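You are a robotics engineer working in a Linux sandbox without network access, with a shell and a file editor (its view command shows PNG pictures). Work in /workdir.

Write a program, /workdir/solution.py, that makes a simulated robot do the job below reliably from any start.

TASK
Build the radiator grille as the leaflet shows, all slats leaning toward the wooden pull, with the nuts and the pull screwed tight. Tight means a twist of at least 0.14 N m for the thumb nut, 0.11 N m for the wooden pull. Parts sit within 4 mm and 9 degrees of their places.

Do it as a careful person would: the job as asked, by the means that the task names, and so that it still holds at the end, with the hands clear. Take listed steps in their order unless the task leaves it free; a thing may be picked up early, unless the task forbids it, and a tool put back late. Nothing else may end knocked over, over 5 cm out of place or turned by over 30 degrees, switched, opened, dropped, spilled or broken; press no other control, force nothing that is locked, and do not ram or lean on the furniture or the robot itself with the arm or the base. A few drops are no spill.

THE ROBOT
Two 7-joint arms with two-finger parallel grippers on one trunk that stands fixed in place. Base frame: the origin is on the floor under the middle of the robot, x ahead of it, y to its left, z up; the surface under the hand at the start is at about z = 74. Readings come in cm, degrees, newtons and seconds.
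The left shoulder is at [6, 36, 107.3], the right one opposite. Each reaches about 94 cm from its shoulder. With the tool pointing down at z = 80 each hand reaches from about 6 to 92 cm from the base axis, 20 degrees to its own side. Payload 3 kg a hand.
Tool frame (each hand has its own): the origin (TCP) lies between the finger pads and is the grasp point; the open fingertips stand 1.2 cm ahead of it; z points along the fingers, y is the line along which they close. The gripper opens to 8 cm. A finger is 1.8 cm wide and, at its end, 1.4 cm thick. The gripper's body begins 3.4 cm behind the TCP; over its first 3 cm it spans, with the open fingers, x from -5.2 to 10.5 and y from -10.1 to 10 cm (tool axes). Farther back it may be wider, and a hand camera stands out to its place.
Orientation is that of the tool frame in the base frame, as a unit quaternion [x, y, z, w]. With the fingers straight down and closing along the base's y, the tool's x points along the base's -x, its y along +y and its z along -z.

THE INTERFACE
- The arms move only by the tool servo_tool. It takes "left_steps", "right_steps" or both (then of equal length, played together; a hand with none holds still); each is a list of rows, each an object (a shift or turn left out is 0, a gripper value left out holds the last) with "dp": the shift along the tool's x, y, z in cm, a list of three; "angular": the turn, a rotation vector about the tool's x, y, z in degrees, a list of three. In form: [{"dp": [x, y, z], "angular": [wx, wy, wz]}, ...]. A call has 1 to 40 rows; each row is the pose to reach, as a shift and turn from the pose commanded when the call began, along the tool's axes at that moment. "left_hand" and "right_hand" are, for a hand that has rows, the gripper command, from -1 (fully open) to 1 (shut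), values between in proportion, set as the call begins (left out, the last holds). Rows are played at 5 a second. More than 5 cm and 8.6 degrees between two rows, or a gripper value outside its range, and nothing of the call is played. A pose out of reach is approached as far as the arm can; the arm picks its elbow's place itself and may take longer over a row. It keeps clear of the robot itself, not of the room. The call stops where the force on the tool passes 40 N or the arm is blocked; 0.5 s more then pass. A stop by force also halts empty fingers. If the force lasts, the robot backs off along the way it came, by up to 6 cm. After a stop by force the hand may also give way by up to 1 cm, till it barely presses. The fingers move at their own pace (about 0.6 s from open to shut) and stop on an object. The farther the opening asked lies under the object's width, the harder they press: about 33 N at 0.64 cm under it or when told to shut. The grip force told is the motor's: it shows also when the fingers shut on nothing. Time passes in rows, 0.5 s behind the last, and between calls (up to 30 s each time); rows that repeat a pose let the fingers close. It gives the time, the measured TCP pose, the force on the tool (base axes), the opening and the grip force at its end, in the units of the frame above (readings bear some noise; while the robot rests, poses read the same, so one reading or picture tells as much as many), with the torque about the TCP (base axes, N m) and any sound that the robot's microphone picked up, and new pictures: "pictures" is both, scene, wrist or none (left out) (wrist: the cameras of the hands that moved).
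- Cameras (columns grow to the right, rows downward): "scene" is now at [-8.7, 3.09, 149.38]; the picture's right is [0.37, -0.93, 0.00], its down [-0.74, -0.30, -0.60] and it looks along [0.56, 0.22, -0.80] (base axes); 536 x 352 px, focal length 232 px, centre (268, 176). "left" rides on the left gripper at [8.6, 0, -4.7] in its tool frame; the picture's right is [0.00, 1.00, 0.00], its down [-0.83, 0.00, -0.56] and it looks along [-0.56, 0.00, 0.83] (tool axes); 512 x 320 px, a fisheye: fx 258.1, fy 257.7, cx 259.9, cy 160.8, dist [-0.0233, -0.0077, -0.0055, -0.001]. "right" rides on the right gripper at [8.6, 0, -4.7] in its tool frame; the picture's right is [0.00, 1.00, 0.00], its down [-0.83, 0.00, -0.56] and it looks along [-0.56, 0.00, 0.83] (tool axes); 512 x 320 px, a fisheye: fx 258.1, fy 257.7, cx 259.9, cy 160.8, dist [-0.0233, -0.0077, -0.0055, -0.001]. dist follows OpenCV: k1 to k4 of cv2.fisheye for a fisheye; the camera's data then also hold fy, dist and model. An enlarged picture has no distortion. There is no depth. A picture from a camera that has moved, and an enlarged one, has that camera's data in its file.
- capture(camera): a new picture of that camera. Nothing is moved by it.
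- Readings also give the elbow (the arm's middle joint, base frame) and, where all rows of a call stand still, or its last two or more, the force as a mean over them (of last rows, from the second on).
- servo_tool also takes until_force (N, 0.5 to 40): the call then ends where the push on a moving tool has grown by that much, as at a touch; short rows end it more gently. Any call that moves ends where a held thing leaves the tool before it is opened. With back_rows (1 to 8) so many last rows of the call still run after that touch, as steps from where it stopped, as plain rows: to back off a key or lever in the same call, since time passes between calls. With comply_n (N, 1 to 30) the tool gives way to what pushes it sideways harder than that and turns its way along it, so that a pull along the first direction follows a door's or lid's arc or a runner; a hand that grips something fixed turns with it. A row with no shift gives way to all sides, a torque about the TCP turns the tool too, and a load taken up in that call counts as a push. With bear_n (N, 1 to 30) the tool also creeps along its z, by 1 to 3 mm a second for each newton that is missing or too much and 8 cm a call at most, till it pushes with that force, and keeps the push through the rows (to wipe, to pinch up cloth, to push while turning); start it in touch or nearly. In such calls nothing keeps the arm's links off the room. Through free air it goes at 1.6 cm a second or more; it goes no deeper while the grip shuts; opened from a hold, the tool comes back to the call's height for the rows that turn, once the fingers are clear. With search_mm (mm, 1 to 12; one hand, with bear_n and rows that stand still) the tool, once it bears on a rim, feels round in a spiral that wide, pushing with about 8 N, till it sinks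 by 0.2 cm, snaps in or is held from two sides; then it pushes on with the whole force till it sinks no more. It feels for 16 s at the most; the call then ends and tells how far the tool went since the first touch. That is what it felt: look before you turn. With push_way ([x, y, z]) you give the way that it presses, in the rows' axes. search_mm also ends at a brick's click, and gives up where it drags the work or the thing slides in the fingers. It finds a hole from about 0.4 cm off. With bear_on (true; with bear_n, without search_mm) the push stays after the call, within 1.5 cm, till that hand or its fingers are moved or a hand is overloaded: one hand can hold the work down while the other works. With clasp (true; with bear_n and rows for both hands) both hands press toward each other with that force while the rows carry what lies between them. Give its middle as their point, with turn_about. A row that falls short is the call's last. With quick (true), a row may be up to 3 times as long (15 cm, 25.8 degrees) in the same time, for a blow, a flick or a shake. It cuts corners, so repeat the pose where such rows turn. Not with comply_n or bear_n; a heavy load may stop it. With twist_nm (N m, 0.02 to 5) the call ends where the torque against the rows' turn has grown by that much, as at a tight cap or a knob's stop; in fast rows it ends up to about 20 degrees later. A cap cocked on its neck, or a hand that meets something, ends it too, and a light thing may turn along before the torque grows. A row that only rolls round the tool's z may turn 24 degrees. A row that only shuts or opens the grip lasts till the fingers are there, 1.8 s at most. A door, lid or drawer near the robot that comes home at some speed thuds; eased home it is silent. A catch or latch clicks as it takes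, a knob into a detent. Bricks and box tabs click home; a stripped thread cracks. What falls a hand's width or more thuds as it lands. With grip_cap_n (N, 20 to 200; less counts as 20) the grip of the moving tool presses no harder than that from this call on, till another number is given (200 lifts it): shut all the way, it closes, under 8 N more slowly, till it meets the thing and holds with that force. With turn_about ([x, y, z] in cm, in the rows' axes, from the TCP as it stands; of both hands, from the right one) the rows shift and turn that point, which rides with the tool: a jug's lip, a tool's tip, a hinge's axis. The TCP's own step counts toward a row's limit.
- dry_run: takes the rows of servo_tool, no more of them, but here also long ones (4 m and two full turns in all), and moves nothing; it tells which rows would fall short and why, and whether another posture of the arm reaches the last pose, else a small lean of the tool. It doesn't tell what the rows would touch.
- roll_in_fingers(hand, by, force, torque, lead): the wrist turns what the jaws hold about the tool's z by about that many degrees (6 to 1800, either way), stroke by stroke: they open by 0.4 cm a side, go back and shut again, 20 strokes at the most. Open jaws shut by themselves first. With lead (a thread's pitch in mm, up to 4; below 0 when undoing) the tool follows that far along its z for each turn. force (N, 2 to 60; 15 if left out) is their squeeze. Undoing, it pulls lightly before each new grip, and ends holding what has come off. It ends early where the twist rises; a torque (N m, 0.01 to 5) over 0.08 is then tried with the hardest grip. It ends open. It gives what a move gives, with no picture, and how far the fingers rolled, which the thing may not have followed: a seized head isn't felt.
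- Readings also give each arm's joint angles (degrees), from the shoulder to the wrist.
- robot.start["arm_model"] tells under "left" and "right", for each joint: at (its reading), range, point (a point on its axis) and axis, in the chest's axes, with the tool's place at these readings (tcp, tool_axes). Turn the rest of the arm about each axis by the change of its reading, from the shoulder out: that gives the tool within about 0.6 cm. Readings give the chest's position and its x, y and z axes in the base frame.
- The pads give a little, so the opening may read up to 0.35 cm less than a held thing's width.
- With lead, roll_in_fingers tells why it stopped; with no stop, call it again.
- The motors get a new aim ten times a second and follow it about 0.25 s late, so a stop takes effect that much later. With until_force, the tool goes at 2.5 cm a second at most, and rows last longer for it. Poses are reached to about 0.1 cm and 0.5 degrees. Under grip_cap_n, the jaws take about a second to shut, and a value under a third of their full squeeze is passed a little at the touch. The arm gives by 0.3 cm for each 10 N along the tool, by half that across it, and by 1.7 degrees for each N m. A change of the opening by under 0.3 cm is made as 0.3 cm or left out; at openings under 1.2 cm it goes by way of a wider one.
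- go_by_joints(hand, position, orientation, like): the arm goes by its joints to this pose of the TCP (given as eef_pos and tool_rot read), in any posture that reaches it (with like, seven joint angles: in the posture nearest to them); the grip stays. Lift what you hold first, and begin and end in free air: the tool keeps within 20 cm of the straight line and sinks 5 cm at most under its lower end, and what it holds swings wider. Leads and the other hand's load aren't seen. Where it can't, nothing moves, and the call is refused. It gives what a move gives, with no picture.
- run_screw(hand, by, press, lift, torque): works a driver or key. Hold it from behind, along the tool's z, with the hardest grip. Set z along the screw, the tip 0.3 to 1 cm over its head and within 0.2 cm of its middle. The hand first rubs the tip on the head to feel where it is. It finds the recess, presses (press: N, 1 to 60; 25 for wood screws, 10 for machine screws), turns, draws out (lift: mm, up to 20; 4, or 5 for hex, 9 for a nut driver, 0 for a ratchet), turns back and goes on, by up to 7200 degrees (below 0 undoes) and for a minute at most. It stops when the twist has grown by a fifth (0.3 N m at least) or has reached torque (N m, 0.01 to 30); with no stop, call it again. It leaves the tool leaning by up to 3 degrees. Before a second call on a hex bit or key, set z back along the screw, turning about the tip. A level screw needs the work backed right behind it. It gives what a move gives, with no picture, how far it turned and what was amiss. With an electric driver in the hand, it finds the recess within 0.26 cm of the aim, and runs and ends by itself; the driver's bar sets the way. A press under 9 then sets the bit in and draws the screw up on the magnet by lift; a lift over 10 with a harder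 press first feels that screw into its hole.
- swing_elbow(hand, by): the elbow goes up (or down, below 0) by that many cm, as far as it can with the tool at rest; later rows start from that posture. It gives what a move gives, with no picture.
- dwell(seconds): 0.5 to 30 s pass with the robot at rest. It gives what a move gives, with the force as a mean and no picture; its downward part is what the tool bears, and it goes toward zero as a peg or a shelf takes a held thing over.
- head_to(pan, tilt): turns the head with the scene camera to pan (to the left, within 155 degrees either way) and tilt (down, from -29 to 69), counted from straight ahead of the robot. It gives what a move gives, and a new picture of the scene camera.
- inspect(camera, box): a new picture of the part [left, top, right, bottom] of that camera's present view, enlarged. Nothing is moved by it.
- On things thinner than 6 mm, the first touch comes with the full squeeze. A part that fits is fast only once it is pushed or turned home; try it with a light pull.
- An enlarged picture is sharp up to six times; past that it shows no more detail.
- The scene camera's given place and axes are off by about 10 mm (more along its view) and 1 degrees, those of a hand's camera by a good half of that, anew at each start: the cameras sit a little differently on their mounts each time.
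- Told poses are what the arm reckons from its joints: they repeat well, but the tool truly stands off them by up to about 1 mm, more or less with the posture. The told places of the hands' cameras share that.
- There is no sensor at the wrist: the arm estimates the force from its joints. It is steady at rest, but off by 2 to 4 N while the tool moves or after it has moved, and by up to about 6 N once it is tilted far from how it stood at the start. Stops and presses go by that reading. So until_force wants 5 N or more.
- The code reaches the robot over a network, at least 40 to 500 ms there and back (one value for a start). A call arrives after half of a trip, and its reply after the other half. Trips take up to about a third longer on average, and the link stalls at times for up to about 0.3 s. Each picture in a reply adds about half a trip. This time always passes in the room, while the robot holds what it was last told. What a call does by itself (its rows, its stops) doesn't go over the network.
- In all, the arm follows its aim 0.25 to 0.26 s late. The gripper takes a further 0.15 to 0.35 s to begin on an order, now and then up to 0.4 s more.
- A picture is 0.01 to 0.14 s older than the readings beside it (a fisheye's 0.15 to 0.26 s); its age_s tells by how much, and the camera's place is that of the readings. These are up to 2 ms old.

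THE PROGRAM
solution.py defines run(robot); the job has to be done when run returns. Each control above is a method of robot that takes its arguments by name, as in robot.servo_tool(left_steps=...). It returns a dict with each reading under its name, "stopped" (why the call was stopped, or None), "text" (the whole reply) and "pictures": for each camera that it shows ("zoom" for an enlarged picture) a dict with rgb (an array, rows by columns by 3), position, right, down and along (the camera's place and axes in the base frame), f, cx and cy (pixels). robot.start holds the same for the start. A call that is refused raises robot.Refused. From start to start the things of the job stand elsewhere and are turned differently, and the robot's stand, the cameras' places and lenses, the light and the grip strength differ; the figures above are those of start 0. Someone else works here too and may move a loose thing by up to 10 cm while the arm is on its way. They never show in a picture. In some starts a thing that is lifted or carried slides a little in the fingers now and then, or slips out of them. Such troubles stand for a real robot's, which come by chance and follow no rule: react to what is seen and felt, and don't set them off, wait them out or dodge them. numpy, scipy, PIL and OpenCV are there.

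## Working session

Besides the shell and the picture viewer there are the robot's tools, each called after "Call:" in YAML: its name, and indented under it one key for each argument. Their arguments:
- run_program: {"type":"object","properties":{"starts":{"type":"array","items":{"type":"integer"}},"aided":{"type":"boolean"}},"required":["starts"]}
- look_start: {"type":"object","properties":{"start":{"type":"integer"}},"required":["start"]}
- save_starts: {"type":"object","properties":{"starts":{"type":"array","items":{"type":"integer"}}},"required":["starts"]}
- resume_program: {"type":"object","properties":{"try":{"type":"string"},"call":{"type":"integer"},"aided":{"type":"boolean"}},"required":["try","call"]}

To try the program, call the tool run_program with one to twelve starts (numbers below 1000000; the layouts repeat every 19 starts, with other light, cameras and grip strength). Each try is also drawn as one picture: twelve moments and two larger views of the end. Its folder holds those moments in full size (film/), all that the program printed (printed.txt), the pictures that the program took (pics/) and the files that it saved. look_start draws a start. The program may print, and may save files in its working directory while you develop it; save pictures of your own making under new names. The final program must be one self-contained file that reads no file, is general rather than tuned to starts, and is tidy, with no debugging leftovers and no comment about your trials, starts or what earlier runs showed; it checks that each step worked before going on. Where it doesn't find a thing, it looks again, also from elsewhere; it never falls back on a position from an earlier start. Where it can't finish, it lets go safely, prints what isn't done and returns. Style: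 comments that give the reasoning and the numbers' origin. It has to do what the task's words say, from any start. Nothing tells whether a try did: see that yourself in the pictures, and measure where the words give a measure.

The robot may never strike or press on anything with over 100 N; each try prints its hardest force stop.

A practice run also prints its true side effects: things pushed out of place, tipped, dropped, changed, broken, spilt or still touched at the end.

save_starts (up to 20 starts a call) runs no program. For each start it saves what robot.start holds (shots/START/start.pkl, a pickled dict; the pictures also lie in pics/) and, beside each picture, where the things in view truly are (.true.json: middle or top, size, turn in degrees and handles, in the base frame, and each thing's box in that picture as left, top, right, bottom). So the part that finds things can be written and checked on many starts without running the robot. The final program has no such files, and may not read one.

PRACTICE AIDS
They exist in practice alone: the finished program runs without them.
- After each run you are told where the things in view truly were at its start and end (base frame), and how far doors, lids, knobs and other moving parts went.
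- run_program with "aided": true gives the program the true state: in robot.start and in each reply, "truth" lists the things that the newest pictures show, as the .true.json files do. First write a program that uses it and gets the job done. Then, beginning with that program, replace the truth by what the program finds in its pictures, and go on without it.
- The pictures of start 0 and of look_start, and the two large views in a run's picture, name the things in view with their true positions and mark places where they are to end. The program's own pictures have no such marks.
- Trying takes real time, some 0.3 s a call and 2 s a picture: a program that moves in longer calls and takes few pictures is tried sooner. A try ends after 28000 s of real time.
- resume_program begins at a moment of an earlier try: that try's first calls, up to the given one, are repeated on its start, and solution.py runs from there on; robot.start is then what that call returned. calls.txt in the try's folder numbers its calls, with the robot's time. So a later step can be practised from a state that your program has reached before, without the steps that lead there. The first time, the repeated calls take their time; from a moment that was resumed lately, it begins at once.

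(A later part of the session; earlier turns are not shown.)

```bash
cd /workdir/dev; cat src/20_vision.py src/25_find.py
```

```text
# ----------------------------------------------------------------------------------------------
# Pictures, and fitting shapes to their edges
# ----------------------------------------------------------------------------------------------

class Mount:
    """How a camera truly sits against its told place. It is learnt from the pictures of each run."""

    def __init__(self, shift_cm, turn_degrees):
        self.pose = self.anchor = Pose()
        self.spread = np.r_[shift_cm * np.array([1, 1, 2.5]), [np.radians(turn_degrees)] * 3]  # more along its view
        self.bench_tint = None  # the bench top's colour in this camera, which carries its colour cast

    def step(self, step):
        self.pose = self.pose.stepped(step)


class View:
    """A picture with its camera's data; blockers are the robot's own parts that stand in it."""

    def __init__(self, picture, mount, blockers=()):
        self.rgb = picture["rgb"].astype(np.float32)
        axes = np.column_stack([picture["right"], picture["down"], picture["along"]])
        self.told = Pose(picture["position"], Rotation.from_matrix(axes).as_matrix())
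        self.focal = np.array([picture["f"], picture.get("fy", picture["f"])])
        self.centre = np.array([picture["cx"], picture["cy"]])
        self.fisheye = picture.get("dist")
        self.mount, self.blockers = mount, list(blockers)

    @property
    def pose(self):
        return self.told @ self.mount.pose

    def project(self, points):
        """Pixel places (column, row); points behind the camera come out far off the picture."""
        local = self.pose.local(points)
        across, depth = local[..., :2], local[..., 2:]
        if self.fisheye is None:
            plane = across / np.maximum(depth, 1e-3)
        else:
            radius = np.linalg.norm(across, axis=-1, keepdims=True) + 1e-9
            angle = np.minimum(np.arctan2(radius, depth), 1.3)
            bend = 1 + sum(k * angle ** (2 * n + 2) for n, k in enumerate(self.fisheye))
            plane = across / radius * angle * bend
        return plane * self.focal + self.centre - PIXEL_CENTRE

    def holds(self, pixels, margin=3):
        size = np.array(self.rgb.shape[1::-1])
        inside = ((pixels >= margin) & (pixels <= size - 1 - margin)).all(-1)
        if self.fisheye is not None:  # the lens's image circle ends about 57 degrees off its axis
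            inside &= np.linalg.norm((pixels - self.centre) / self.focal, axis=-1) < 0.94
        return inside

    def clear_of(self, points, things=()):
        """Which points are hidden neither by the robot nor by the given things."""
        clear, eye = np.ones(len(points), bool), self.pose.p
        for thing in [*things, *self.blockers]:
            if clear.any():
                clear[clear] = ~thing.hides(points[clear], eye)
        return clear

    def sees(self, points, things=()):
        seen = self.holds(self.project(points))
        seen[seen] = self.clear_of(points[seen], things)
        return seen

    def colours(self, pixels):
        """Colours at an array (rows, columns, 2) of pixel places."""
        return cv2.remap(self.rgb, pixels.astype(np.float32), None, cv2.INTER_LINEAR,
                         borderMode=cv2.BORDER_REPLICATE)

    def pixels_per_cm(self, point):
        return self.focal[0] / np.linalg.norm(point - self.pose.p)


class Edges:
    """The samples of a thing's edges that one view can see; with whole, all those that face its camera."""

    def __init__(self, view, thing, others, whole=False):
        shape, pose = thing.shape, thing.pose
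        to_eye = pose.local(view.pose.p) - shape.points
        facing = np.einsum("nfk,nk->nf", shape.faces, to_eye)
        keep = facing[:, 0] * facing[:, 1] <= 0
        keep &= np.abs((unit(to_eye) * shape.tangents).sum(1)) < 0.97  # edges seen end on have no direction
        points = pose.at(shape.points[keep])
        keep[keep] = ~thing.hides(points, view.pose.p) if whole else view.sees(points, [thing, *others])
        self.view, self.thing = view, thing
        self.points, self.tangents = shape.points[keep], shape.tangents[keep]

    def in_picture(self):
        """Pixel places, the edges' normals there, and how far a sample crosses its edge per cm of shift."""
        points = self.thing.pose.at(self.points)
        pixels = self.view.project(points)
        slopes = np.stack([(self.view.project(points + 1e-3 * axis) - pixels) / 1e-3 for axis in (X, Y, Z)], -1)
        along = unit(np.einsum("nij,nj->ni", slopes, self.tangents @ self.thing.pose.R.T))
        normals = np.c_[-along[:, 1], along[:, 0]]
        return pixels, normals, np.einsum("ni,nij->nj", normals, slopes)

    def contrast(self, pixels, normals, offsets):
        """Edge strength along each normal, relative to the local brightness, so that shade doesn't matter."""
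        along = np.c_[normals[:, 1], -normals[:, 0]]
        steps = np.r_[offsets[0] - 1, offsets[0] - 0.5, offsets, offsets[-1] + 0.5, offsets[-1] + 1]
        places = pixels[:, None] + steps[None, :, None] * normals[:, None]
        colours = sum(self.view.colours(places + k * along[:, None]) for k in (-2, -1, 0, 1, 2)) / 5
        change = colours[:, 4:] + colours[:, 3:-1] - colours[:, 1:-3] - colours[:, :-4]
        level = uniform_filter1d(colours.mean(2), 13, axis=1)[:, 2:-2]
        return np.linalg.norm(change, axis=2) / (level + 15)

    def measure(self, reach_cm):
        """For each sample: pixels from the model's edge to the picture's, its weight, and in_picture's slopes."""
        pixels, normals, slopes = self.in_picture()
        reach = np.maximum(reach_cm * np.linalg.norm(slopes, axis=1), 2.0)
        half = min(np.ceil(reach.max()), 60)
        offsets = np.arange(-half, half + 0.25, 0.5)
        strength = self.contrast(pixels, normals, offsets)
        peak = np.zeros_like(strength)
        middle = strength[:, 1:-1]
        peak[:, 1:-1] = middle * ((middle >= strength[:, :-2]) & (middle > strength[:, 2:]))
        nearness = np.clip(1 - (offsets / reach[:, None]) ** 2, 0, None)
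        best = (peak / (peak + 0.5) * nearness).argmax(1).clip(1, len(offsets) - 2)
        rows = np.arange(len(best))
        before, top, after = (strength[rows, best + k] for k in (-1, 0, 1))
        gap = offsets[best] + 0.25 * (before - after) / np.minimum(before - 2 * top + after, -1e-6)
        found = peak[rows, best] * (nearness[rows, best] > 0)
        return np.where(found > 0, gap, 0), np.clip((found - EDGE_FAINT) / EDGE_CLEAR, 0, 1), slopes


PIXEL_CENTRE = 0.5   # the cameras' cx and cy count from a pixel's corner, arrays from its middle
EDGE_FAINT = 0.08    # edge strength that grain alone reaches
EDGE_CLEAR = 0.25    # this much more, and an edge counts in full

# How far a fit may move a thing along and about three axes (cm, radians); 0 keeps that freedom fixed.
FIXED = np.zeros(6)
ON_TABLE = np.array([3, 3, 0, 0, 0, 0.3])
LEVEL = np.array([3, 3, 1, 0, 0, 0.3])
FREE = np.array([3, 3, 3, 0.3, 0.3, 0.3])
# How far from the model's edges (cm) a fit looks for the picture's, round by round.
FINE = (0.35, 0.25, 0.15, 0.1, 0.1)
ROUGH = (0.8, 0.6, 0.4, 0.3, 0.2, 0.15, 0.1)
WIDE = (2.0, 1.5, 1.2, *ROUGH)


class Group:
    """Things that a fit moves as one, along and about the axes of a pivot (or the base's, at the first thing).

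    Riders are moved along, but their edges don't count.
    """

    def __init__(self, things, spread, pivot=None, riders=()):
        self.things, self.spread = things, spread
        self.pose = self.anchor = pivot or Pose(things[0].pose.p)
        self.places = {thing: self.pose.inverse() @ thing.pose for thing in [*things, *riders]}

    def step(self, step):
        self.pose = self.pose.stepped(step)
        for thing, place in self.places.items():
            thing.pose = self.pose @ place

    def put(self, pose):
        self.pose = self.anchor = pose
        self.step(np.zeros(6))


def fit(views, groups, others=(), mounts=(), reaches=FINE, unseen=0.0):
    """Moves groups of things, and camera mounts, till the shapes' edges lie on those in the pictures.

    Each round looks for edges within one of the reaches and solves a robust least-squares problem.
    Returns, for each group, the share of its visible edge samples that have an edge where they should
    (or unseen, where next to nothing of it is in view).
    """
    movers = [*groups, *mounts]
    things = list(dict.fromkeys([*(thing for group in groups for thing in group.things), *others]))
    prior = 1 / np.maximum(np.concatenate([mover.spread for mover in movers]), 1e-7) ** 2
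    for round_, reach in enumerate(reaches):
        if round_ % 3 == 0:  # what hides what changes little from round to round
            all_edges = [(k, Edges(view, thing, [other for other in things if other is not thing]))
                         for view in views for k, group in enumerate(groups) for thing in group.things]
        rows, gaps, weights, scales, owners = [], [], [], [], []
        for k, edges in all_edges:
            if len(edges.points) < 3:
                continue
            gap, weight, slopes = edges.measure(reach)
            row, view, points = np.zeros((len(gap), len(prior))), edges.view, edges.thing.pose.at(edges.points)
            for mover, axes, sign in ((groups[k], groups[k].pose, 1), (view.mount, view.pose, -1)):
                if mover in movers:
                    own, column = slopes @ axes.R, 6 * movers.index(mover)
                    row[:, column:column + 6] = sign * np.c_[own, np.cross(axes.local(points), own)]
            # Gaps are judged in cm at the thing, but never finer than the pixels allow.
            per_cm = np.maximum(np.linalg.norm(slopes, axis=1), 1e-6)
            sigma = np.hypot(0.02 * per_cm, 0.4)
            rows.append(row / sigma[:, None])
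            gaps.append(gap / sigma)
            weights.append(weight)
            scales.append(np.maximum(reach * per_cm / 4, 0.6) / sigma)
            owners.append(np.full(len(gap), k))
        if not rows:
            return [unseen] * len(groups)
        rows, gaps, weights, scales, owners = map(np.concatenate, (rows, gaps, weights, scales, owners))
        moved = np.concatenate([mover.anchor.step_to(mover.pose) for mover in movers])
        step = np.zeros(len(prior))
        for widen in (3, 2, 1, 1, 1):
            # Neighbouring samples share their errors, so about ten of them count as one against the prior.
            w = 0.1 * weights / (1 + ((gaps - rows @ step) / (scales * widen)) ** 2) ** 2
            step = np.linalg.solve(rows.T @ (rows * w[:, None]) + np.diag(prior), rows.T @ (w * gaps) - prior * moved)
        for k, mover in enumerate(movers):
            mover.step(step[6 * k:6 * k + 6])
    hit = (weights > 0.2) * (np.abs(gaps - rows @ step) < 2.2)
    return [hit[owners == k].mean() if (owners == k).sum() >= 12 else unseen for k in range(len(groups))]


def best_fit(views, thing, guesses, spread, others, pivot=None):
    """Fits a thing from several guesses, the likeliest first, and leaves it at the best. Returns its share.

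    From one guess alone, a fit may settle with one of the shape's edges on another of the thing's.
    """
    results = []
    for guess in guesses:
        thing.pose = guess
        share, = fit(views, [Group([thing], spread, pivot)], others, reaches=ROUGH)
        results.append((-share - (0 if results else 0.02), share, thing.pose))
        if share > 0.97:
            break
    _, share, thing.pose = least(results)
    return share


def align(views, sightings, group):
    """First guess of a camera's mount: it has to bring each view's own sighting of a thing to one true place."""
    mount, thing = views[0].mount, group.things[0]
    corners = np.vstack(thing.shape.corners)[::16]
    wanted = [view.project(pose.at(corners)) for view, pose in zip(views, sightings)]
    spread = np.r_[mount.spread, group.spread]

    def misses(scaled):
        mount.pose, group.pose = mount.anchor, group.anchor
        mount.step((scaled * spread)[:6])
        group.step((scaled * spread)[6:])
        shown = [view.project(thing.pose.at(corners)) - pixels for view, pixels in zip(views, wanted)]
        return np.r_[np.ravel(shown) / 3, scaled]

    misses(least_squares(misses, np.zeros(12), loss="soft_l1").x)


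# ----------------------------------------------------------------------------------------------
# Finding things
# ----------------------------------------------------------------------------------------------

def tint(colours):
    """Log brightness, redness and yellowness. The last two hardly change with light and shade."""
    red, green, blue = np.moveaxis(np.log(colours + 4), -1, 0)
    return np.stack([(red + green + blue) / 3, red - green, green - blue], -1)


def around(point, reach):
    return point[:2] - reach, point[:2] + reach


class Map:
    """Pictures from one place, laid out on a level plane: what lies in that plane shows in its true size."""

    def __init__(self, views, height, area, cell=0.25):
        (x0, y0), (x1, y1) = area
        self.cell, self.corner, self.eye = cell, np.array([x0, y0, height]), views[0].pose.p
        xs, ys = np.meshgrid(np.arange(x0, x1, self.cell), np.arange(y0, y1, self.cell))
        self.points = np.dstack([xs, ys, np.full(xs.shape, height)])
        colours, self.seen = np.zeros(self.points.shape, np.float32), np.zeros(xs.shape, bool)
        for view in sorted(views, key=lambda view: view.focal[0]):  # the sharpest view goes on top
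            pixels = view.project(self.points)
            inside = view.holds(pixels)
            colours[inside] = view.colours(pixels)[inside]
            self.seen |= inside
        coarse = self.points[::4, ::4]
        blocked = ~views[0].clear_of(coarse.reshape(-1, 3)).reshape(coarse.shape[:2])
        self.seen &= ~np.kron(blocked, np.ones((4, 4), bool))[:xs.shape[0], :xs.shape[1]]
        self.colours = cv2.GaussianBlur(colours, (0, 0), 0.6)
        self.tint = tint(self.colours)
        mount = views[0].mount
        if mount.bench_tint is None:  # in a camera's first, wide look, the bench is the commonest colour
            tints = self.tint[self.seen][::7]
            cells, counts = np.unique((tints[:, 1:] * 10).round(), axis=0, return_counts=True)
            near = np.abs(tints[:, 1:] * 10 - cells[counts.argmax()]).max(1) < 1
            mount.bench_tint = np.median(tints[near], axis=0)
        self.tint = (self.tint - mount.bench_tint).astype(np.float32) * self.seen[..., None]
        self.bare = self.seen & (np.abs(self.tint[..., 1]) < 0.14) & (np.abs(self.tint[..., 2]) < 0.35)

    def cells(self, points):
        """Column and row at which points in space show."""
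        points = np.asarray(points, float)
        stretch = (self.eye[2] - self.corner[2]) / np.maximum(self.eye[2] - points[..., 2:], 1.0)
        return (self.eye + (points - self.eye) * stretch - self.corner)[..., :2] / self.cell

    def cover(self, things, margin=0.0):
        """The cells in which these things show."""
        mask = np.zeros(self.seen.shape, np.uint8)
        for thing in things:
            for corners in thing.shape.corners:
                hull = cv2.convexHull((self.cells(thing.pose.at(corners)) * 16).clip(-1e6, 1e6).astype(np.int32))
                cv2.fillConvexPoly(mask, hull, 1, shift=4)
        brush = np.ones((2 * round(abs(margin) / self.cell) + 1,) * 2)
        return (cv2.dilate if margin > 0 else cv2.erode)(mask, brush) > 0

    def like(self, name):
        """How well each cell's colour suits a kind of part, from 0 to 1."""
        low, high = np.array(TINTS[name], np.float32).T
        return (1 - np.maximum(low - self.tint, self.tint - high).max(2) / 0.1).clip(0, 1) * self.seen

    def rectangles(self, length, width, like, around, count):
        """The best places (score, x, y, yaw) for a rectangle with edges, like inside it and around round it."""
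        cell, (rows, columns) = self.cell, self.seen.shape
        half = np.array([length, width]) / 2 / cell
        box = tuple(max(1, 2 * round(h - 0.5) + 1) for h in half)
        ring = tuple(size + 8 for size in box)
        layers = np.dstack([self.tint * (1, 2, 1), like, around, self.seen]).astype(np.float32)
        used = np.argwhere(like > 0.5)[:, ::-1]
        found = []
        for yaw in np.arange(0, 180, 180 if length == width else min(15, 70 / length)) if len(used) else ():
            R = turn(Z, -yaw)[:2, :2]
            low, high = (used @ R.T).min(0) - 8, (used @ R.T).max(0) + 8
            size = tuple((high - low).astype(int))
            shades, rest = (cv2.warpAffine(layers[..., k:k + 3], np.c_[R, -low], size) for k in (0, 3))
            inside = cv2.blur(rest[..., 0], box)
            score = inside * (cv2.blur(rest[..., 1], ring) * np.prod(ring) - cv2.blur(rest[..., 1], box) * np.prod(box))
            score /= np.prod(ring) - np.prod(box)
            whole = cv2.erode(rest[..., 2], np.ones((3, 3)))
            for axis, weight in ((0, 0.5), (1, 1.0)):  # the ends, then the long sides
                slope = cv2.Sobel(shades, -1, 1 - axis, axis)
                edge = np.minimum(np.sqrt(cv2.transform(slope * slope, np.ones((1, 3)))) / 1.6, 1) * whole
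                edge = cv2.blur(edge, (box[0], 1) if axis else (1, box[1]))
                shift = max(1, round(half[axis]))
                one, other = np.roll(edge, shift, 1 - axis), np.roll(edge, -shift, 1 - axis)
                score += inside * weight * (np.minimum(one, other) * 0.7 + np.maximum(one, other) * 0.3)
            peaks = np.argwhere((score >= cv2.dilate(score, np.ones((5, box[0] // 2 | 1)))) & (inside > 0.45))
            for row, column in peaks[np.argsort(-score[tuple(peaks.T)])[:count]]:
                found.append((score[row, column], *(self.corner[:2] + (low + (column, row)) @ R * cell), yaw))
        best = []
        for place in sorted(found, reverse=True):
            offsets = [flat(x, y, 0, yaw).local((*place[1:3], 0)) for _, x, y, yaw in best]
            if all(abs(u) > length / 2 or abs(v) > max(width / 2, 1) for u, v, _ in offsets) and len(best) < count:
                best.append(place)
        return best


# Ranges of (brightness, redness, yellowness) against the bench top, as sampled from pictures of the kit.
TINTS = {"frame": [(-3, 3), (0.6, 2.0), (0.3, 2.0)], "strip": [(-3, 3), (0.54, 2.0), (0.25, 2.0)],
         "rail": [(-3, 3), (0.3, 0.6), (0.0, 0.55)], "slat": [(-3, 3), (0.13, 0.42), (-0.2, 0.45)],
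         "nut": [(-3, 3), (0.3, 0.75), (0.45, 2.0)], "pull": [(-3, 0.1), (0.36, 1.5), (-0.2, 0.45)],
         "leaflet": [(0, 3), (0.22, 0.5), (-0.4, 0.03)]}

# How the parts are laid out: the length and width of what shows from above, that face's height over the
# bench, and the part's pose against the middle of its footprint.
LYING_PULL = Pose((-PULL_HEIGHT / 2, 0, PULL_PROFILE[0][0]), turn(Y, 90 - PULL_SLOPE))
RESTS = {
    "frame": (29.4, 11.0, FRAME_BED, Pose()),  # its window
    "rail": (35, 2.2, RAIL_HEIGHT, Pose()),
    "strip": (35, 2.2, STRIP_REST + STRIP_HEIGHT, Pose((0, 0, STRIP_REST))),
    "slat": (17, 0.5, SLAT_REST + SLAT_HEIGHT, Pose((0, 0, SLAT_REST))),
    "nut": (2.0, 2.0, 0.8, Pose()),
    "pull": (4.7, 2.4, 1.25, LYING_PULL),
}
# What the outline from above leaves open, as shifts and turns to try: a rail's slots repeat, and rail
# and pull each have a front and a back.
DOUBTS = {"rail": [(shift, twist) for shift in (0, -SLOT_PITCH, SLOT_PITCH) for twist in (0, 180)],
          "pull": [(0, twist) for twist in (0, -20, 20, 180, 160, 200)]}
SURE = 0.45  # true sightings score above this, false ones below


def sightings(name, views, area, known, count):
    """Looks for parts of one kind in what the known things leave unexplained.

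    Returns up to count things, the surest first; sureness is the share of a thing's edges that
    show times the share of its outline that has its colour.
    """
    length, width, height, resting = RESTS[name]
    plan, found = Map(views, TABLE + height, area), []
    hidden = plan.cover(known, 0.25) | ~plan.seen
    like, free = np.where(hidden, 0.3, plan.like(name)), plan.bare | hidden
    inside, outside, spread, reaches = like, free, ON_TABLE, ROUGH
    if name == "frame":  # it is sought before the camera's true place is known, so it may seem to be off the table
        inside, outside, spread, reaches = plan.bare * cv2.dilate(like, np.ones((61, 61))), like, FREE, WIDE
    for _, x, y, yaw in plan.rectangles(length, width, inside, outside, count + 2 + count // 3):
        trials = []
        for shift, twist in DOUBTS.get(name, [(0, 0)]):
            thing = part(name, flat(x, y, TABLE, yaw + twist).moved(shift) @ resting)
            share, = fit(views, [Group([thing], spread)], known, reaches=reaches)
            outline = plan.cover([thing], -0.25)
            shown = outline & ~hidden
            ring = plan.cover([thing], 1.0) & ~plan.cover([thing], 0.5)
            if shown.sum() >= 8:
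                thing.sureness = share * like[shown].mean() * (free[ring].mean() if length < 10 else 1)
                thing.sureness *= min(1, 2.5 * shown.sum() / outline.sum())  # a mere sliver proves little
                trials.append(thing)
        found += sorted(trials, key=lambda thing: -thing.sureness)[:1]
    kept = []
    for thing in sorted(found, key=lambda thing: -thing.sureness):
        if thing.sureness > SURE and not any(overlap(thing, other) for other in kept):
            kept.append(thing)
    return kept[:count]


def overlap(a, b):
    """Whether two sightings claim the same room: the middle line of one runs through the other."""
    low, high = b.shape.bounds
    return box_distance(b.pose.local(a.spine), low, high).min() < 0.3


def find_leaflets(views):
    """Large sheets of paper that stand on the bench. The foot of each is its long side toward the robot."""
    plan = Map(views, TABLE, ((45, -90), (115, 80)))
    paper = cv2.morphologyEx((plan.like("leaflet") > 0.5).astype(np.uint8), cv2.MORPH_CLOSE, np.ones((3, 3)))
    count, labels, stats, _ = cv2.connectedComponentsWithStats(cv2.morphologyEx(paper, cv2.MORPH_OPEN, np.ones((4, 4))))
    leaflets = []
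    for label in np.flatnonzero(stats[:, cv2.CC_STAT_AREA] * plan.cell ** 2 > 80)[1:]:
        hull = cv2.convexHull(plan.points[labels == label][:, :2].astype(np.float32), clockwise=True)
        corners = cv2.approxPolyDP(hull, 0.8, True)[:, 0]
        sides = np.roll(corners, -1, 0) - corners
        k = (sides[:, 1] - np.abs(sides[:, 0])).argmax()
        # If only a part of the foot shows, it is the part nearer the middle of the view.
        along = unit(sides[k])
        ends = sorted([corners[k] + 21 * along, corners[k] + sides[k] - 21 * along], key=lambda end: -abs(end[1] - 15))
        foot = flat(*ends[0], TABLE, heading(along) - 90)
        leaflets.append(part("leaflet", foot.turned(Y, LEAFLET_LEAN)))
        fit(views, [Group(leaflets[-1:], np.array([1, 1, 0, 0, 0.03, 0.05]), foot)], reaches=ROUGH)
    return leaflets


def bench_edges(views, area):
    """Where the bench top ends toward the robot (x) and on the left (y)."""
    plan = Map(views, TABLE, area)
    top = cv2.morphologyEx(plan.bare.astype(np.uint8), cv2.MORPH_OPEN, np.ones((5, 5)))
    _, labels, stats, _ = cv2.connectedComponentsWithStats(top)
    wide = np.flatnonzero(stats[:, cv2.CC_STAT_AREA] * plan.cell ** 2 > 200)[1:]
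    top = np.isin(labels, wide)
    fronts = [row[on, 0].min() for row, on in zip(plan.points, top) if on.sum() > 40]
    lefts = [column[on, 1].max() for column, on in zip(plan.points.swapaxes(0, 1), top.T) if on.sum() > 40]
    return np.median(fronts), np.percentile(lefts, 80)
```

```bash
cd /workdir/dev; cat src/27_hunt.py src/30_arm.py
```

```text
# ----------------------------------------------------------------------------------------------
# Finding a part that has fallen, and may lie any way up on anything
# ----------------------------------------------------------------------------------------------

BARS = ("rail", "strip", "slat")
HEAP = 7.5   # no fallen part reaches higher over the bench
FOUND = 0.3  # true sightings of a fallen part score above this, false ones below


class Clues:
    """One view laid out on the bench round a site, with the edges in it that no known thing accounts for."""

    WAYS = 12  # the directions that edges are sorted into

    def __init__(self, view, known, site, reach):
        self.view, self.plan = view, Map([view], TABLE + 2, around(site, reach), cell=0.1)
        plan = self.plan
        self.open = cv2.erode(plan.seen.astype(np.uint8), np.ones((7, 7))) > 0
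        shades = np.log(cv2.GaussianBlur(plan.colours, (0, 0), 0.5) + 30)  # the 30 keeps grain in the dark down
        dx, dy = (cv2.Sobel(shades, -1, *order) / 8 for order in ((1, 0), (0, 1)))
        doubled = ((dx + 1j * dy) ** 2).sum(2)  # with its angle doubled, a gradient adds to its opposite
        doubled = cv2.blur(doubled.real, (3, 3)) + 1j * cv2.blur(doubled.imag, (3, 3))
        strength, across = np.sqrt(np.abs(doubled)), np.angle(doubled) / 2
        rows, columns = np.indices(strength.shape, np.float32)
        edge = self.open & (strength > 0.035)
        for side in (-1, 1):
            edge &= strength >= cv2.remap(strength, columns + side * np.cos(across), rows + side * np.sin(across), 1)
        self.angle = (np.degrees(across) + 90) % 180
        drawn = np.zeros((self.WAYS, *edge.shape), np.uint8)
        for thing in known:
            edges = Edges(view, thing, [other for other in known if other is not thing])
            ends = [plan.cells(thing.pose.at(edges.points + step * edges.tangents)) for step in (-0.35, 0.35)]
            for a, b, way in zip(*ends, self.way_of(ends[1] - ends[0])):
                for k in (-1, 0, 1):
                    cv2.line(drawn[(way + k) % self.WAYS], a.round().astype(int), b.round().astype(int), 1, 3)
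        ways = np.round(self.angle / 180 * self.WAYS).astype(int) % self.WAYS
        printed = plan.cover([thing for thing in known if thing.name == "leaflet"], 0.5)
        self.fresh = edge & (np.take_along_axis(drawn, ways[None], 0)[0] == 0) & ~printed
        # What a model's edge earns in each cell, by its direction. An edge that is accounted for may be shared.
        self.worth = np.zeros(drawn.shape, np.float32)
        for way in range(self.WAYS):
            alike = np.abs(wrap(self.angle - way * 180 / self.WAYS, 180)) < 17
            for pixels, worth in (self.fresh, 1.0), (edge, 0.5):
                distance = cv2.distanceTransform((~(pixels & alike)).astype(np.uint8), cv2.DIST_L2, 3) * plan.cell
                self.worth[way] = np.maximum(self.worth[way], worth / (1 + (distance / 0.15) ** 2))
        self.worth[:, ~self.open] = 0.3

    def way_of(self, steps):
        return np.round(np.arctan2(steps[..., 1], steps[..., 0]) / np.pi * self.WAYS).astype(int) % self.WAYS

    def index(self, points):
        """Rows and columns for points in space; those beyond the map get its rim, which counts as unseen."""
        column, row = np.moveaxis(self.plan.cells(points).round().clip(0, np.array(self.open.shape[::-1]) - 1), -1, 0)
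        return row.astype(int), column.astype(int)

    def support(self, points, tangents):
        """How well the picture bears out edges through these points."""
        way = self.way_of(self.plan.cells(points + 0.1 * tangents) - self.plan.cells(points))
        return self.worth[(way, *self.index(points))]

    def lines(self, count):
        """The longest fresh straight edges, each as points along it in the map's plane."""
        points, angles = self.plan.points[self.fresh], self.angle[self.fresh]
        normals = np.array([turn(Z, angle)[:, 1] for angle in range(180)])
        offsets = (points - points.mean(0)) @ normals.T if len(points) else np.zeros((0, 180))
        alike = np.abs(wrap(angles[:, None] - np.arange(180), 180)) < 6
        for _ in range(count):
            votes = np.histogram2d(np.nonzero(alike)[1], offsets[alike], (np.arange(181), np.arange(-50, 50, 0.1)))[0]
            votes = uniform_filter1d(votes, 2)
            if votes.max() < 15:  # the votes of an edge 3 cm long
                break
            angle, place = np.unravel_index(votes.argmax(), votes.shape)
            on = alike[:, angle] & (np.abs(offsets[:, angle] + 50 - 0.1 * place) < 0.15)
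            alike[on] = False
            middle, along = points[on].mean(0), np.linalg.svd(points[on] - points[on].mean(0), full_matrices=False)[2][0]
            yield middle + np.outer(np.percentile((points[on] - middle) @ along, np.linspace(12, 88, 8)), along)


def bar_guesses(name, clues):
    """Poses for a bar such that one of its long edges is one of the fresh lines, and all views show the others."""
    low, high = SHAPES[name].bounds
    _, width, height = (high - low) / 2
    section = np.array([(width, height), (-width, height), (-width, -height), (width, -height)])
    guesses = []
    for clue in clues[:3]:
        eye = clue.plan.eye
        for line in clue.lines(12):
            # The line's two ends are somewhere on their rays; the bar is rolled about it by any angle.
            heights = np.array([(a, b) for a, b in product(np.arange(0, HEAP, 0.2), repeat=2)
                                if abs(a - b) < 0.4 * np.linalg.norm(line[0] - line[-1])]) + TABLE
            ends = eye + (line[[0, -1]] - eye) * ((eye[2] - heights) / (eye[2] - line[0, 2]))[..., None]
            along = unit(ends[:, 1] - ends[:, 0])
            shares = np.linalg.norm(line - line[0], axis=1) / np.linalg.norm(line[-1] - line[0])
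            samples = ends[:, :1] + shares[:, None] * (ends[:, 1:] - ends[:, :1])
            worth = sum(other.support(samples, along[:, None]).mean(1) for other in clues)
            keep = np.argsort(-worth)[:40]
            samples, along = samples[keep], along[keep]
            side = unit(np.cross(Z, along))
            level = np.stack([along, side, np.cross(along, side)], -1)
            options = []
            for roll, first in product(range(0, 180, 10), range(4)):
                R = level @ turn(X, roll)
                edges = samples[:, None] + ((section - section[first]) @ R[..., 1:].swapaxes(1, 2))[:, :, None]
                total, count = 0, 0
                for other in clues:
                    facing = ((other.plan.eye - edges[:, :, 4]) @ R[..., 1:] * section > 0).any(-1)
                    total += (other.support(edges, along[:, None, None]).mean(2) * facing).sum(1)
                    count += facing.sum(1)
                worth = total / count - (edges[..., 2].min((1, 2)) < TABLE - 0.3)
                k = worth.argmax()
                options.append((-worth[k], Pose(edges[k].mean((0, 1)), R[k])))
            guesses.append(least(options))
    # A rail shows which way up and round it lies only by its slots.
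    turns = list(product((0, 180), repeat=2)) if name == "rail" else [(0, 0)]
    shifts = np.outer(np.arange(-0.9, 0.9, 0.01) * high[0], X)
    return [(pose.turned(X, a).turned(Z, b).moved(z=-height), shifts @ pose.R.T)
            for _, pose in sorted(guesses, key=lambda guess: guess[0])[:16] for a, b in turns]


def round_guesses(name, clues):
    """Poses for a nut or the pull where all views show its colour and fresh edges."""
    ground = clues[0].plan.points[::4, ::4] * (1, 1, 0)
    points = ground + (TABLE + np.arange(0.7, HEAP, 0.4))[:, None, None, None] * Z
    worth = 0
    for clue in clues:
        colour, edges = (cv2.GaussianBlur(layer.astype(np.float32), (0, 0), spread / clue.plan.cell)
                         for layer, spread in ((clue.plan.like(name), 0.5), (clue.fresh, 0.9)))
        worth += np.where(clue.open, np.sqrt(colour * np.minimum(edges / 0.1, 1)), 0.25)[clue.index(points)]
    peaks = np.argwhere(worth >= maximum_filter(worth, 7))
    spots = points[tuple(peaks[np.argsort(-worth[tuple(peaks.T)])[:4]].T)]
    tips = [(0, 0), *product((30, 60), range(0, 360, 45)), *product([90], range(0, 180, 20))] if name == "nut" else [
        (0, 0), (180, 0), *product((55, 90 - PULL_SLOPE, 120), range(0, 360, 24))]
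    shifts = np.array(list(product(np.arange(-1, 1.1, 0.2), repeat=3)))
    return [(flat(*spot, yaw).turned(Y, tip).moved(z=-SHAPES[name].bounds[1][2] / 2), shifts)
            for spot in spots for tip, yaw in tips]


def squared(thing):
    """The nearest rotation at which a part lies plainly on a face; a bar may still slope along its length."""
    R = thing.pose.R
    if thing.name in BARS:
        return R @ turn(X, -wrap(np.degrees(np.arctan2(R[2, 1], R[2, 2])), 90))
    tip = np.degrees(np.arccos(R[2, 2].clip(-1, 1)))
    tip = min((0, 90 - PULL_SLOPE * (thing.name == "pull"), 180), key=lambda plain: abs(plain - tip))
    return turn(Z, heading(R[:, 2])) @ turn(Y, tip)


def settled(thing):
    """The pose in which a part comes to rest when it is let go like this just over the bench."""
    pose = Pose(thing.middle, squared(thing)).moved(*-thing.shape.middle)
    return pose.shifted((TABLE - pose.at(thing.shape.skin)[:, 2].min()) * Z)


def polish(views, thing, known):
    """Fits a fallen part closely, and returns its share."""
    centre = thing.shape.middle
    middle, R = thing.pose.at(centre), thing.pose.R
    rotations = [squared(thing), R, *(R @ turn(X, roll) for roll in (-15, 15) if thing.name in BARS)]
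    guesses = [Pose(middle, R).moved(*-centre) for R in rotations]
    share = best_fit(views, thing, guesses, FREE / 2, known, Pose(middle))
    plain = Pose(thing.pose.at(centre), squared(thing)).moved(*-centre)
    if plain.apart(thing.pose)[1] < 14:  # pictures tell the roll to about 10 degrees, and a part seldom leans by less
        thing.pose, spread = plain, np.array([1, 1, 1, 0, 0.1 * (thing.name in BARS), 0.1])
        fit(views, [Group([thing], spread, flat(*plain.at(centre), plain.yaw))], known)
    over_bench = thing.skin[:, 2].min() - TABLE
    if abs(over_bench) < 0.3:  # the bench's height is known better than the pictures tell it
        thing.pose = thing.pose.shifted(-over_bench * Z)
    return share


def coincide(a, b):
    """Whether two things are of one kind and mostly in one place."""
    return a.name == b.name and np.median(box_distance(b.pose.local(a.spine), *b.shape.bounds)) < 0


def fallen(lost, clues, known):
    """The surest sighting of a part that may or may not still be where it was."""
    name, views = lost.name, [clue.view for clue in clues]
    trials = [(-np.inf, part(name, lost.pose))]
    for pose, shifts in (bar_guesses if name in BARS else round_guesses)(name, clues):
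        thing, worth = part(name, pose), 0
        for clue in clues:
            edges = Edges(clue.view, thing, [], whole=True)
            some = slice(None, None, len(edges.points) // 90 + 1)
            worth += clue.support(pose.at(edges.points[some]) + shifts[:, None], edges.tangents[some] @ pose.R.T).mean(1)
        worth -= 9 * (pose.at(np.vstack(thing.shape.corners))[:, 2].min() + shifts[:, 2] < TABLE - 0.4)
        trials.append((-worth.max(), part(name, pose.shifted(shifts[worth.argmax()]))))
    found, tried = [], [thing for thing in known if thing.name == name]
    for w, thing in sorted(trials, key=lambda trial: trial[0]):
        # Two trials in one place allow for a wrong guess at the way round.
        if len(found) == 7 or sum(coincide(thing, other) for other in tried) > 1 + (name not in ("slat", "strip")):
            continue
        tried.append(part(name, thing.pose))
        share = polish(views, thing, known)
        all_edges = [Edges(view, thing, known) for view in views]
        worth = np.concatenate([[0], *(clue.support(thing.pose.at(edges.points), edges.tangents @ thing.pose.R.T)
                                       for clue, edges in zip(clues, all_edges))]).mean()
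        shown = [clue.plan.cover([thing], -0.15) & clue.open for clue in clues]
        colour = np.concatenate([[0], *(clue.plan.like(name)[mask] for clue, mask in zip(clues, shown))]).mean()
        thing.dbg = np.array([-w / len(clues), share, worth, colour])  #DBG
        thing.sureness = share * worth * colour ** 0.5 * (not any(coincide(thing, other) for other in known))
        found.append(thing)
    fallen.found = found  #DBG
    return max(found, key=lambda thing: thing.sureness)

# ----------------------------------------------------------------------------------------------
# Kinematics. The robot keeps its arms off itself but not off the room, so postures are chosen here.
# ----------------------------------------------------------------------------------------------

def spins(axis, degrees):
    """Rotation matrices about one axis for an array of angles."""
    K, angles = np.cross(np.eye(3), axis), np.radians(degrees)[..., None, None]
    return np.eye(3) + np.sin(angles) * K + (1 - np.cos(angles)) * (K @ K)


def apply(R, v):
    return np.einsum("...ij,...j->...i", R, v)


def angle_about(axis, a, b):
    """The turn about an axis that carries a round to b."""
    return np.degrees(np.arctan2(np.cross(a, b) @ axis, (a * b).sum(-1) - (a @ axis) * (b @ axis)))


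def two_turns(outer, inner, a, b, branch):
    """The turns about two axes at right angles that carry a to b; NaN where there are none."""
    on_outer, on_inner = b @ outer, a @ inner
    across = branch * np.sqrt((b * b).sum(-1) - on_outer ** 2 - on_inner ** 2)
    between = np.outer(on_outer, outer) + np.outer(on_inner, inner) + np.outer(across, np.cross(outer, inner))
    return angle_about(outer, between, b), angle_about(inner, a, between)


class Chain:
    """An arm's joints, from robot.start["arm_model"]."""

    # Balls that cover the hand, in the tool's axes: fingers, both ends of the body, camera, flange.
    HAND = np.array([(0, 3, -1.5, 3.5), (0, -3, -1.5, 3.5), (-1, 6.5, -7, 5), (-1, -6.5, -7, 5),
                     (8.6, 0, -5.5, 2.7), (0, 0, -13.5, 6.5)])
    RADII = np.r_[7, 7, 7, 7, 6.5, 6.5, 6.5, 6.5, 5, 5, 6, HAND[:, 3]]
    ARM, ELBOW = slice(0, 11), slice(3, 8)  # which of the balls cover what

    def __init__(self, start, side):
        model, chest = start["arm_model"][side], np.array(start["chest position"])
        self.rest, self.limits = np.array(model["at"], float), np.array(model["range"], float)
        self.points, self.axes = model["point"] + chest, unit(np.array(model["axis"], float))
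        self.tool = Pose(model["tcp"] + chest, Rotation.from_matrix(np.transpose(model["tool_axes"])).as_matrix())
        self.inward = -1 if side == "left" else 1
        self.roll_sense = np.sign(self.axes[6] @ self.tool.R[:, 2])  # the arms mirror each other

    def forward(self, joints):
        """For rows of joint angles: the tool's position and rotation, and the balls that cover the arm."""
        R, p, points, axes = np.tile(np.eye(3), (len(joints), 1, 1)), np.zeros((len(joints), 3)), [], []
        for point, axis, angles in zip(self.points, self.axes, (joints - self.rest).T):
            points.append(R @ point + p)
            axes.append(R @ axis)
            R = R @ spins(axis, angles)
            p = points[-1] - R @ point
        p, R = R @ self.tool.p + p, R @ self.tool.R
        shoulder, upper, elbow, wrist = points[1:5]
        back = axes[4] * np.sign(((elbow - wrist) * axes[4]).sum(1, keepdims=True))
        bulge = wrist + 8 * self.inward * axes[5]  # the forearm passes the wrist on the robot's side
        balls = [shoulder + 6.5 * axes[1], shoulder - 6.5 * axes[1], (shoulder + upper) / 2, upper,
                 elbow + 6 * axes[3], elbow - 6 * axes[3], wrist + 36 * back, wrist + 25 * back, bulge + 12 * back,
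                 bulge, wrist, *(p + R @ ball for ball in self.HAND[:, :3])]
        return p, R, np.stack(balls, 1)

    @np.errstate(invalid="ignore")
    def postures(self, pose, margin=5):
        """All postures for a pose. With the last joint sampled, the other six follow in closed form."""
        axes, shoulder, elbow, wrist = self.axes, self.points[0], self.points[3], self.points[4]
        grids = np.meshgrid(np.arange(*self.limits[6], 2.0), (-1, 1), (-1, 1), (-1, 1))
        last, bend, wrist_branch, shoulder_branch = (grid.ravel() for grid in grids)
        whole, undo = pose @ self.tool.inverse(), spins(axes[6], self.rest[6] - last)
        R = whole.R @ undo  # what the first six joints have to do together
        reach = whole.at(undo @ (wrist - self.points[6]) + self.points[6]) - shoulder
        lower, upper = wrist - elbow, shoulder - elbow
        cosine = (lower @ lower + upper @ upper - (reach ** 2).sum(1)) / 2 / np.sqrt((lower @ lower) * (upper @ upper))
        q4 = angle_about(axes[3], lower, upper) + bend * np.degrees(np.arccos(cosine))
        q5, q6 = two_turns(axes[4], axes[5], -apply(R.transpose(0, 2, 1), reach), spins(axes[3], -q4) @ upper - lower,
                           wrist_branch)
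        R = R @ spins(axes[5], -q6) @ spins(axes[4], -q5) @ spins(axes[3], -q4)
        q1, q2 = two_turns(axes[0], axes[1], axes[2], R @ axes[2], shoulder_branch)
        q3 = angle_about(axes[2], axes[3], spins(axes[1], -q2) @ spins(axes[0], -q1) @ R @ axes[3])
        middle = self.limits.mean(1)
        joints = wrap(np.c_[q1, q2, q3, q4, q5, q6, last - self.rest[6]] + self.rest - middle) + middle
        return joints[self.margins(joints).min(1) > margin]

    def margins(self, joints):
        return np.minimum(joints - self.limits[:, 0], self.limits[:, 1] - joints)
```

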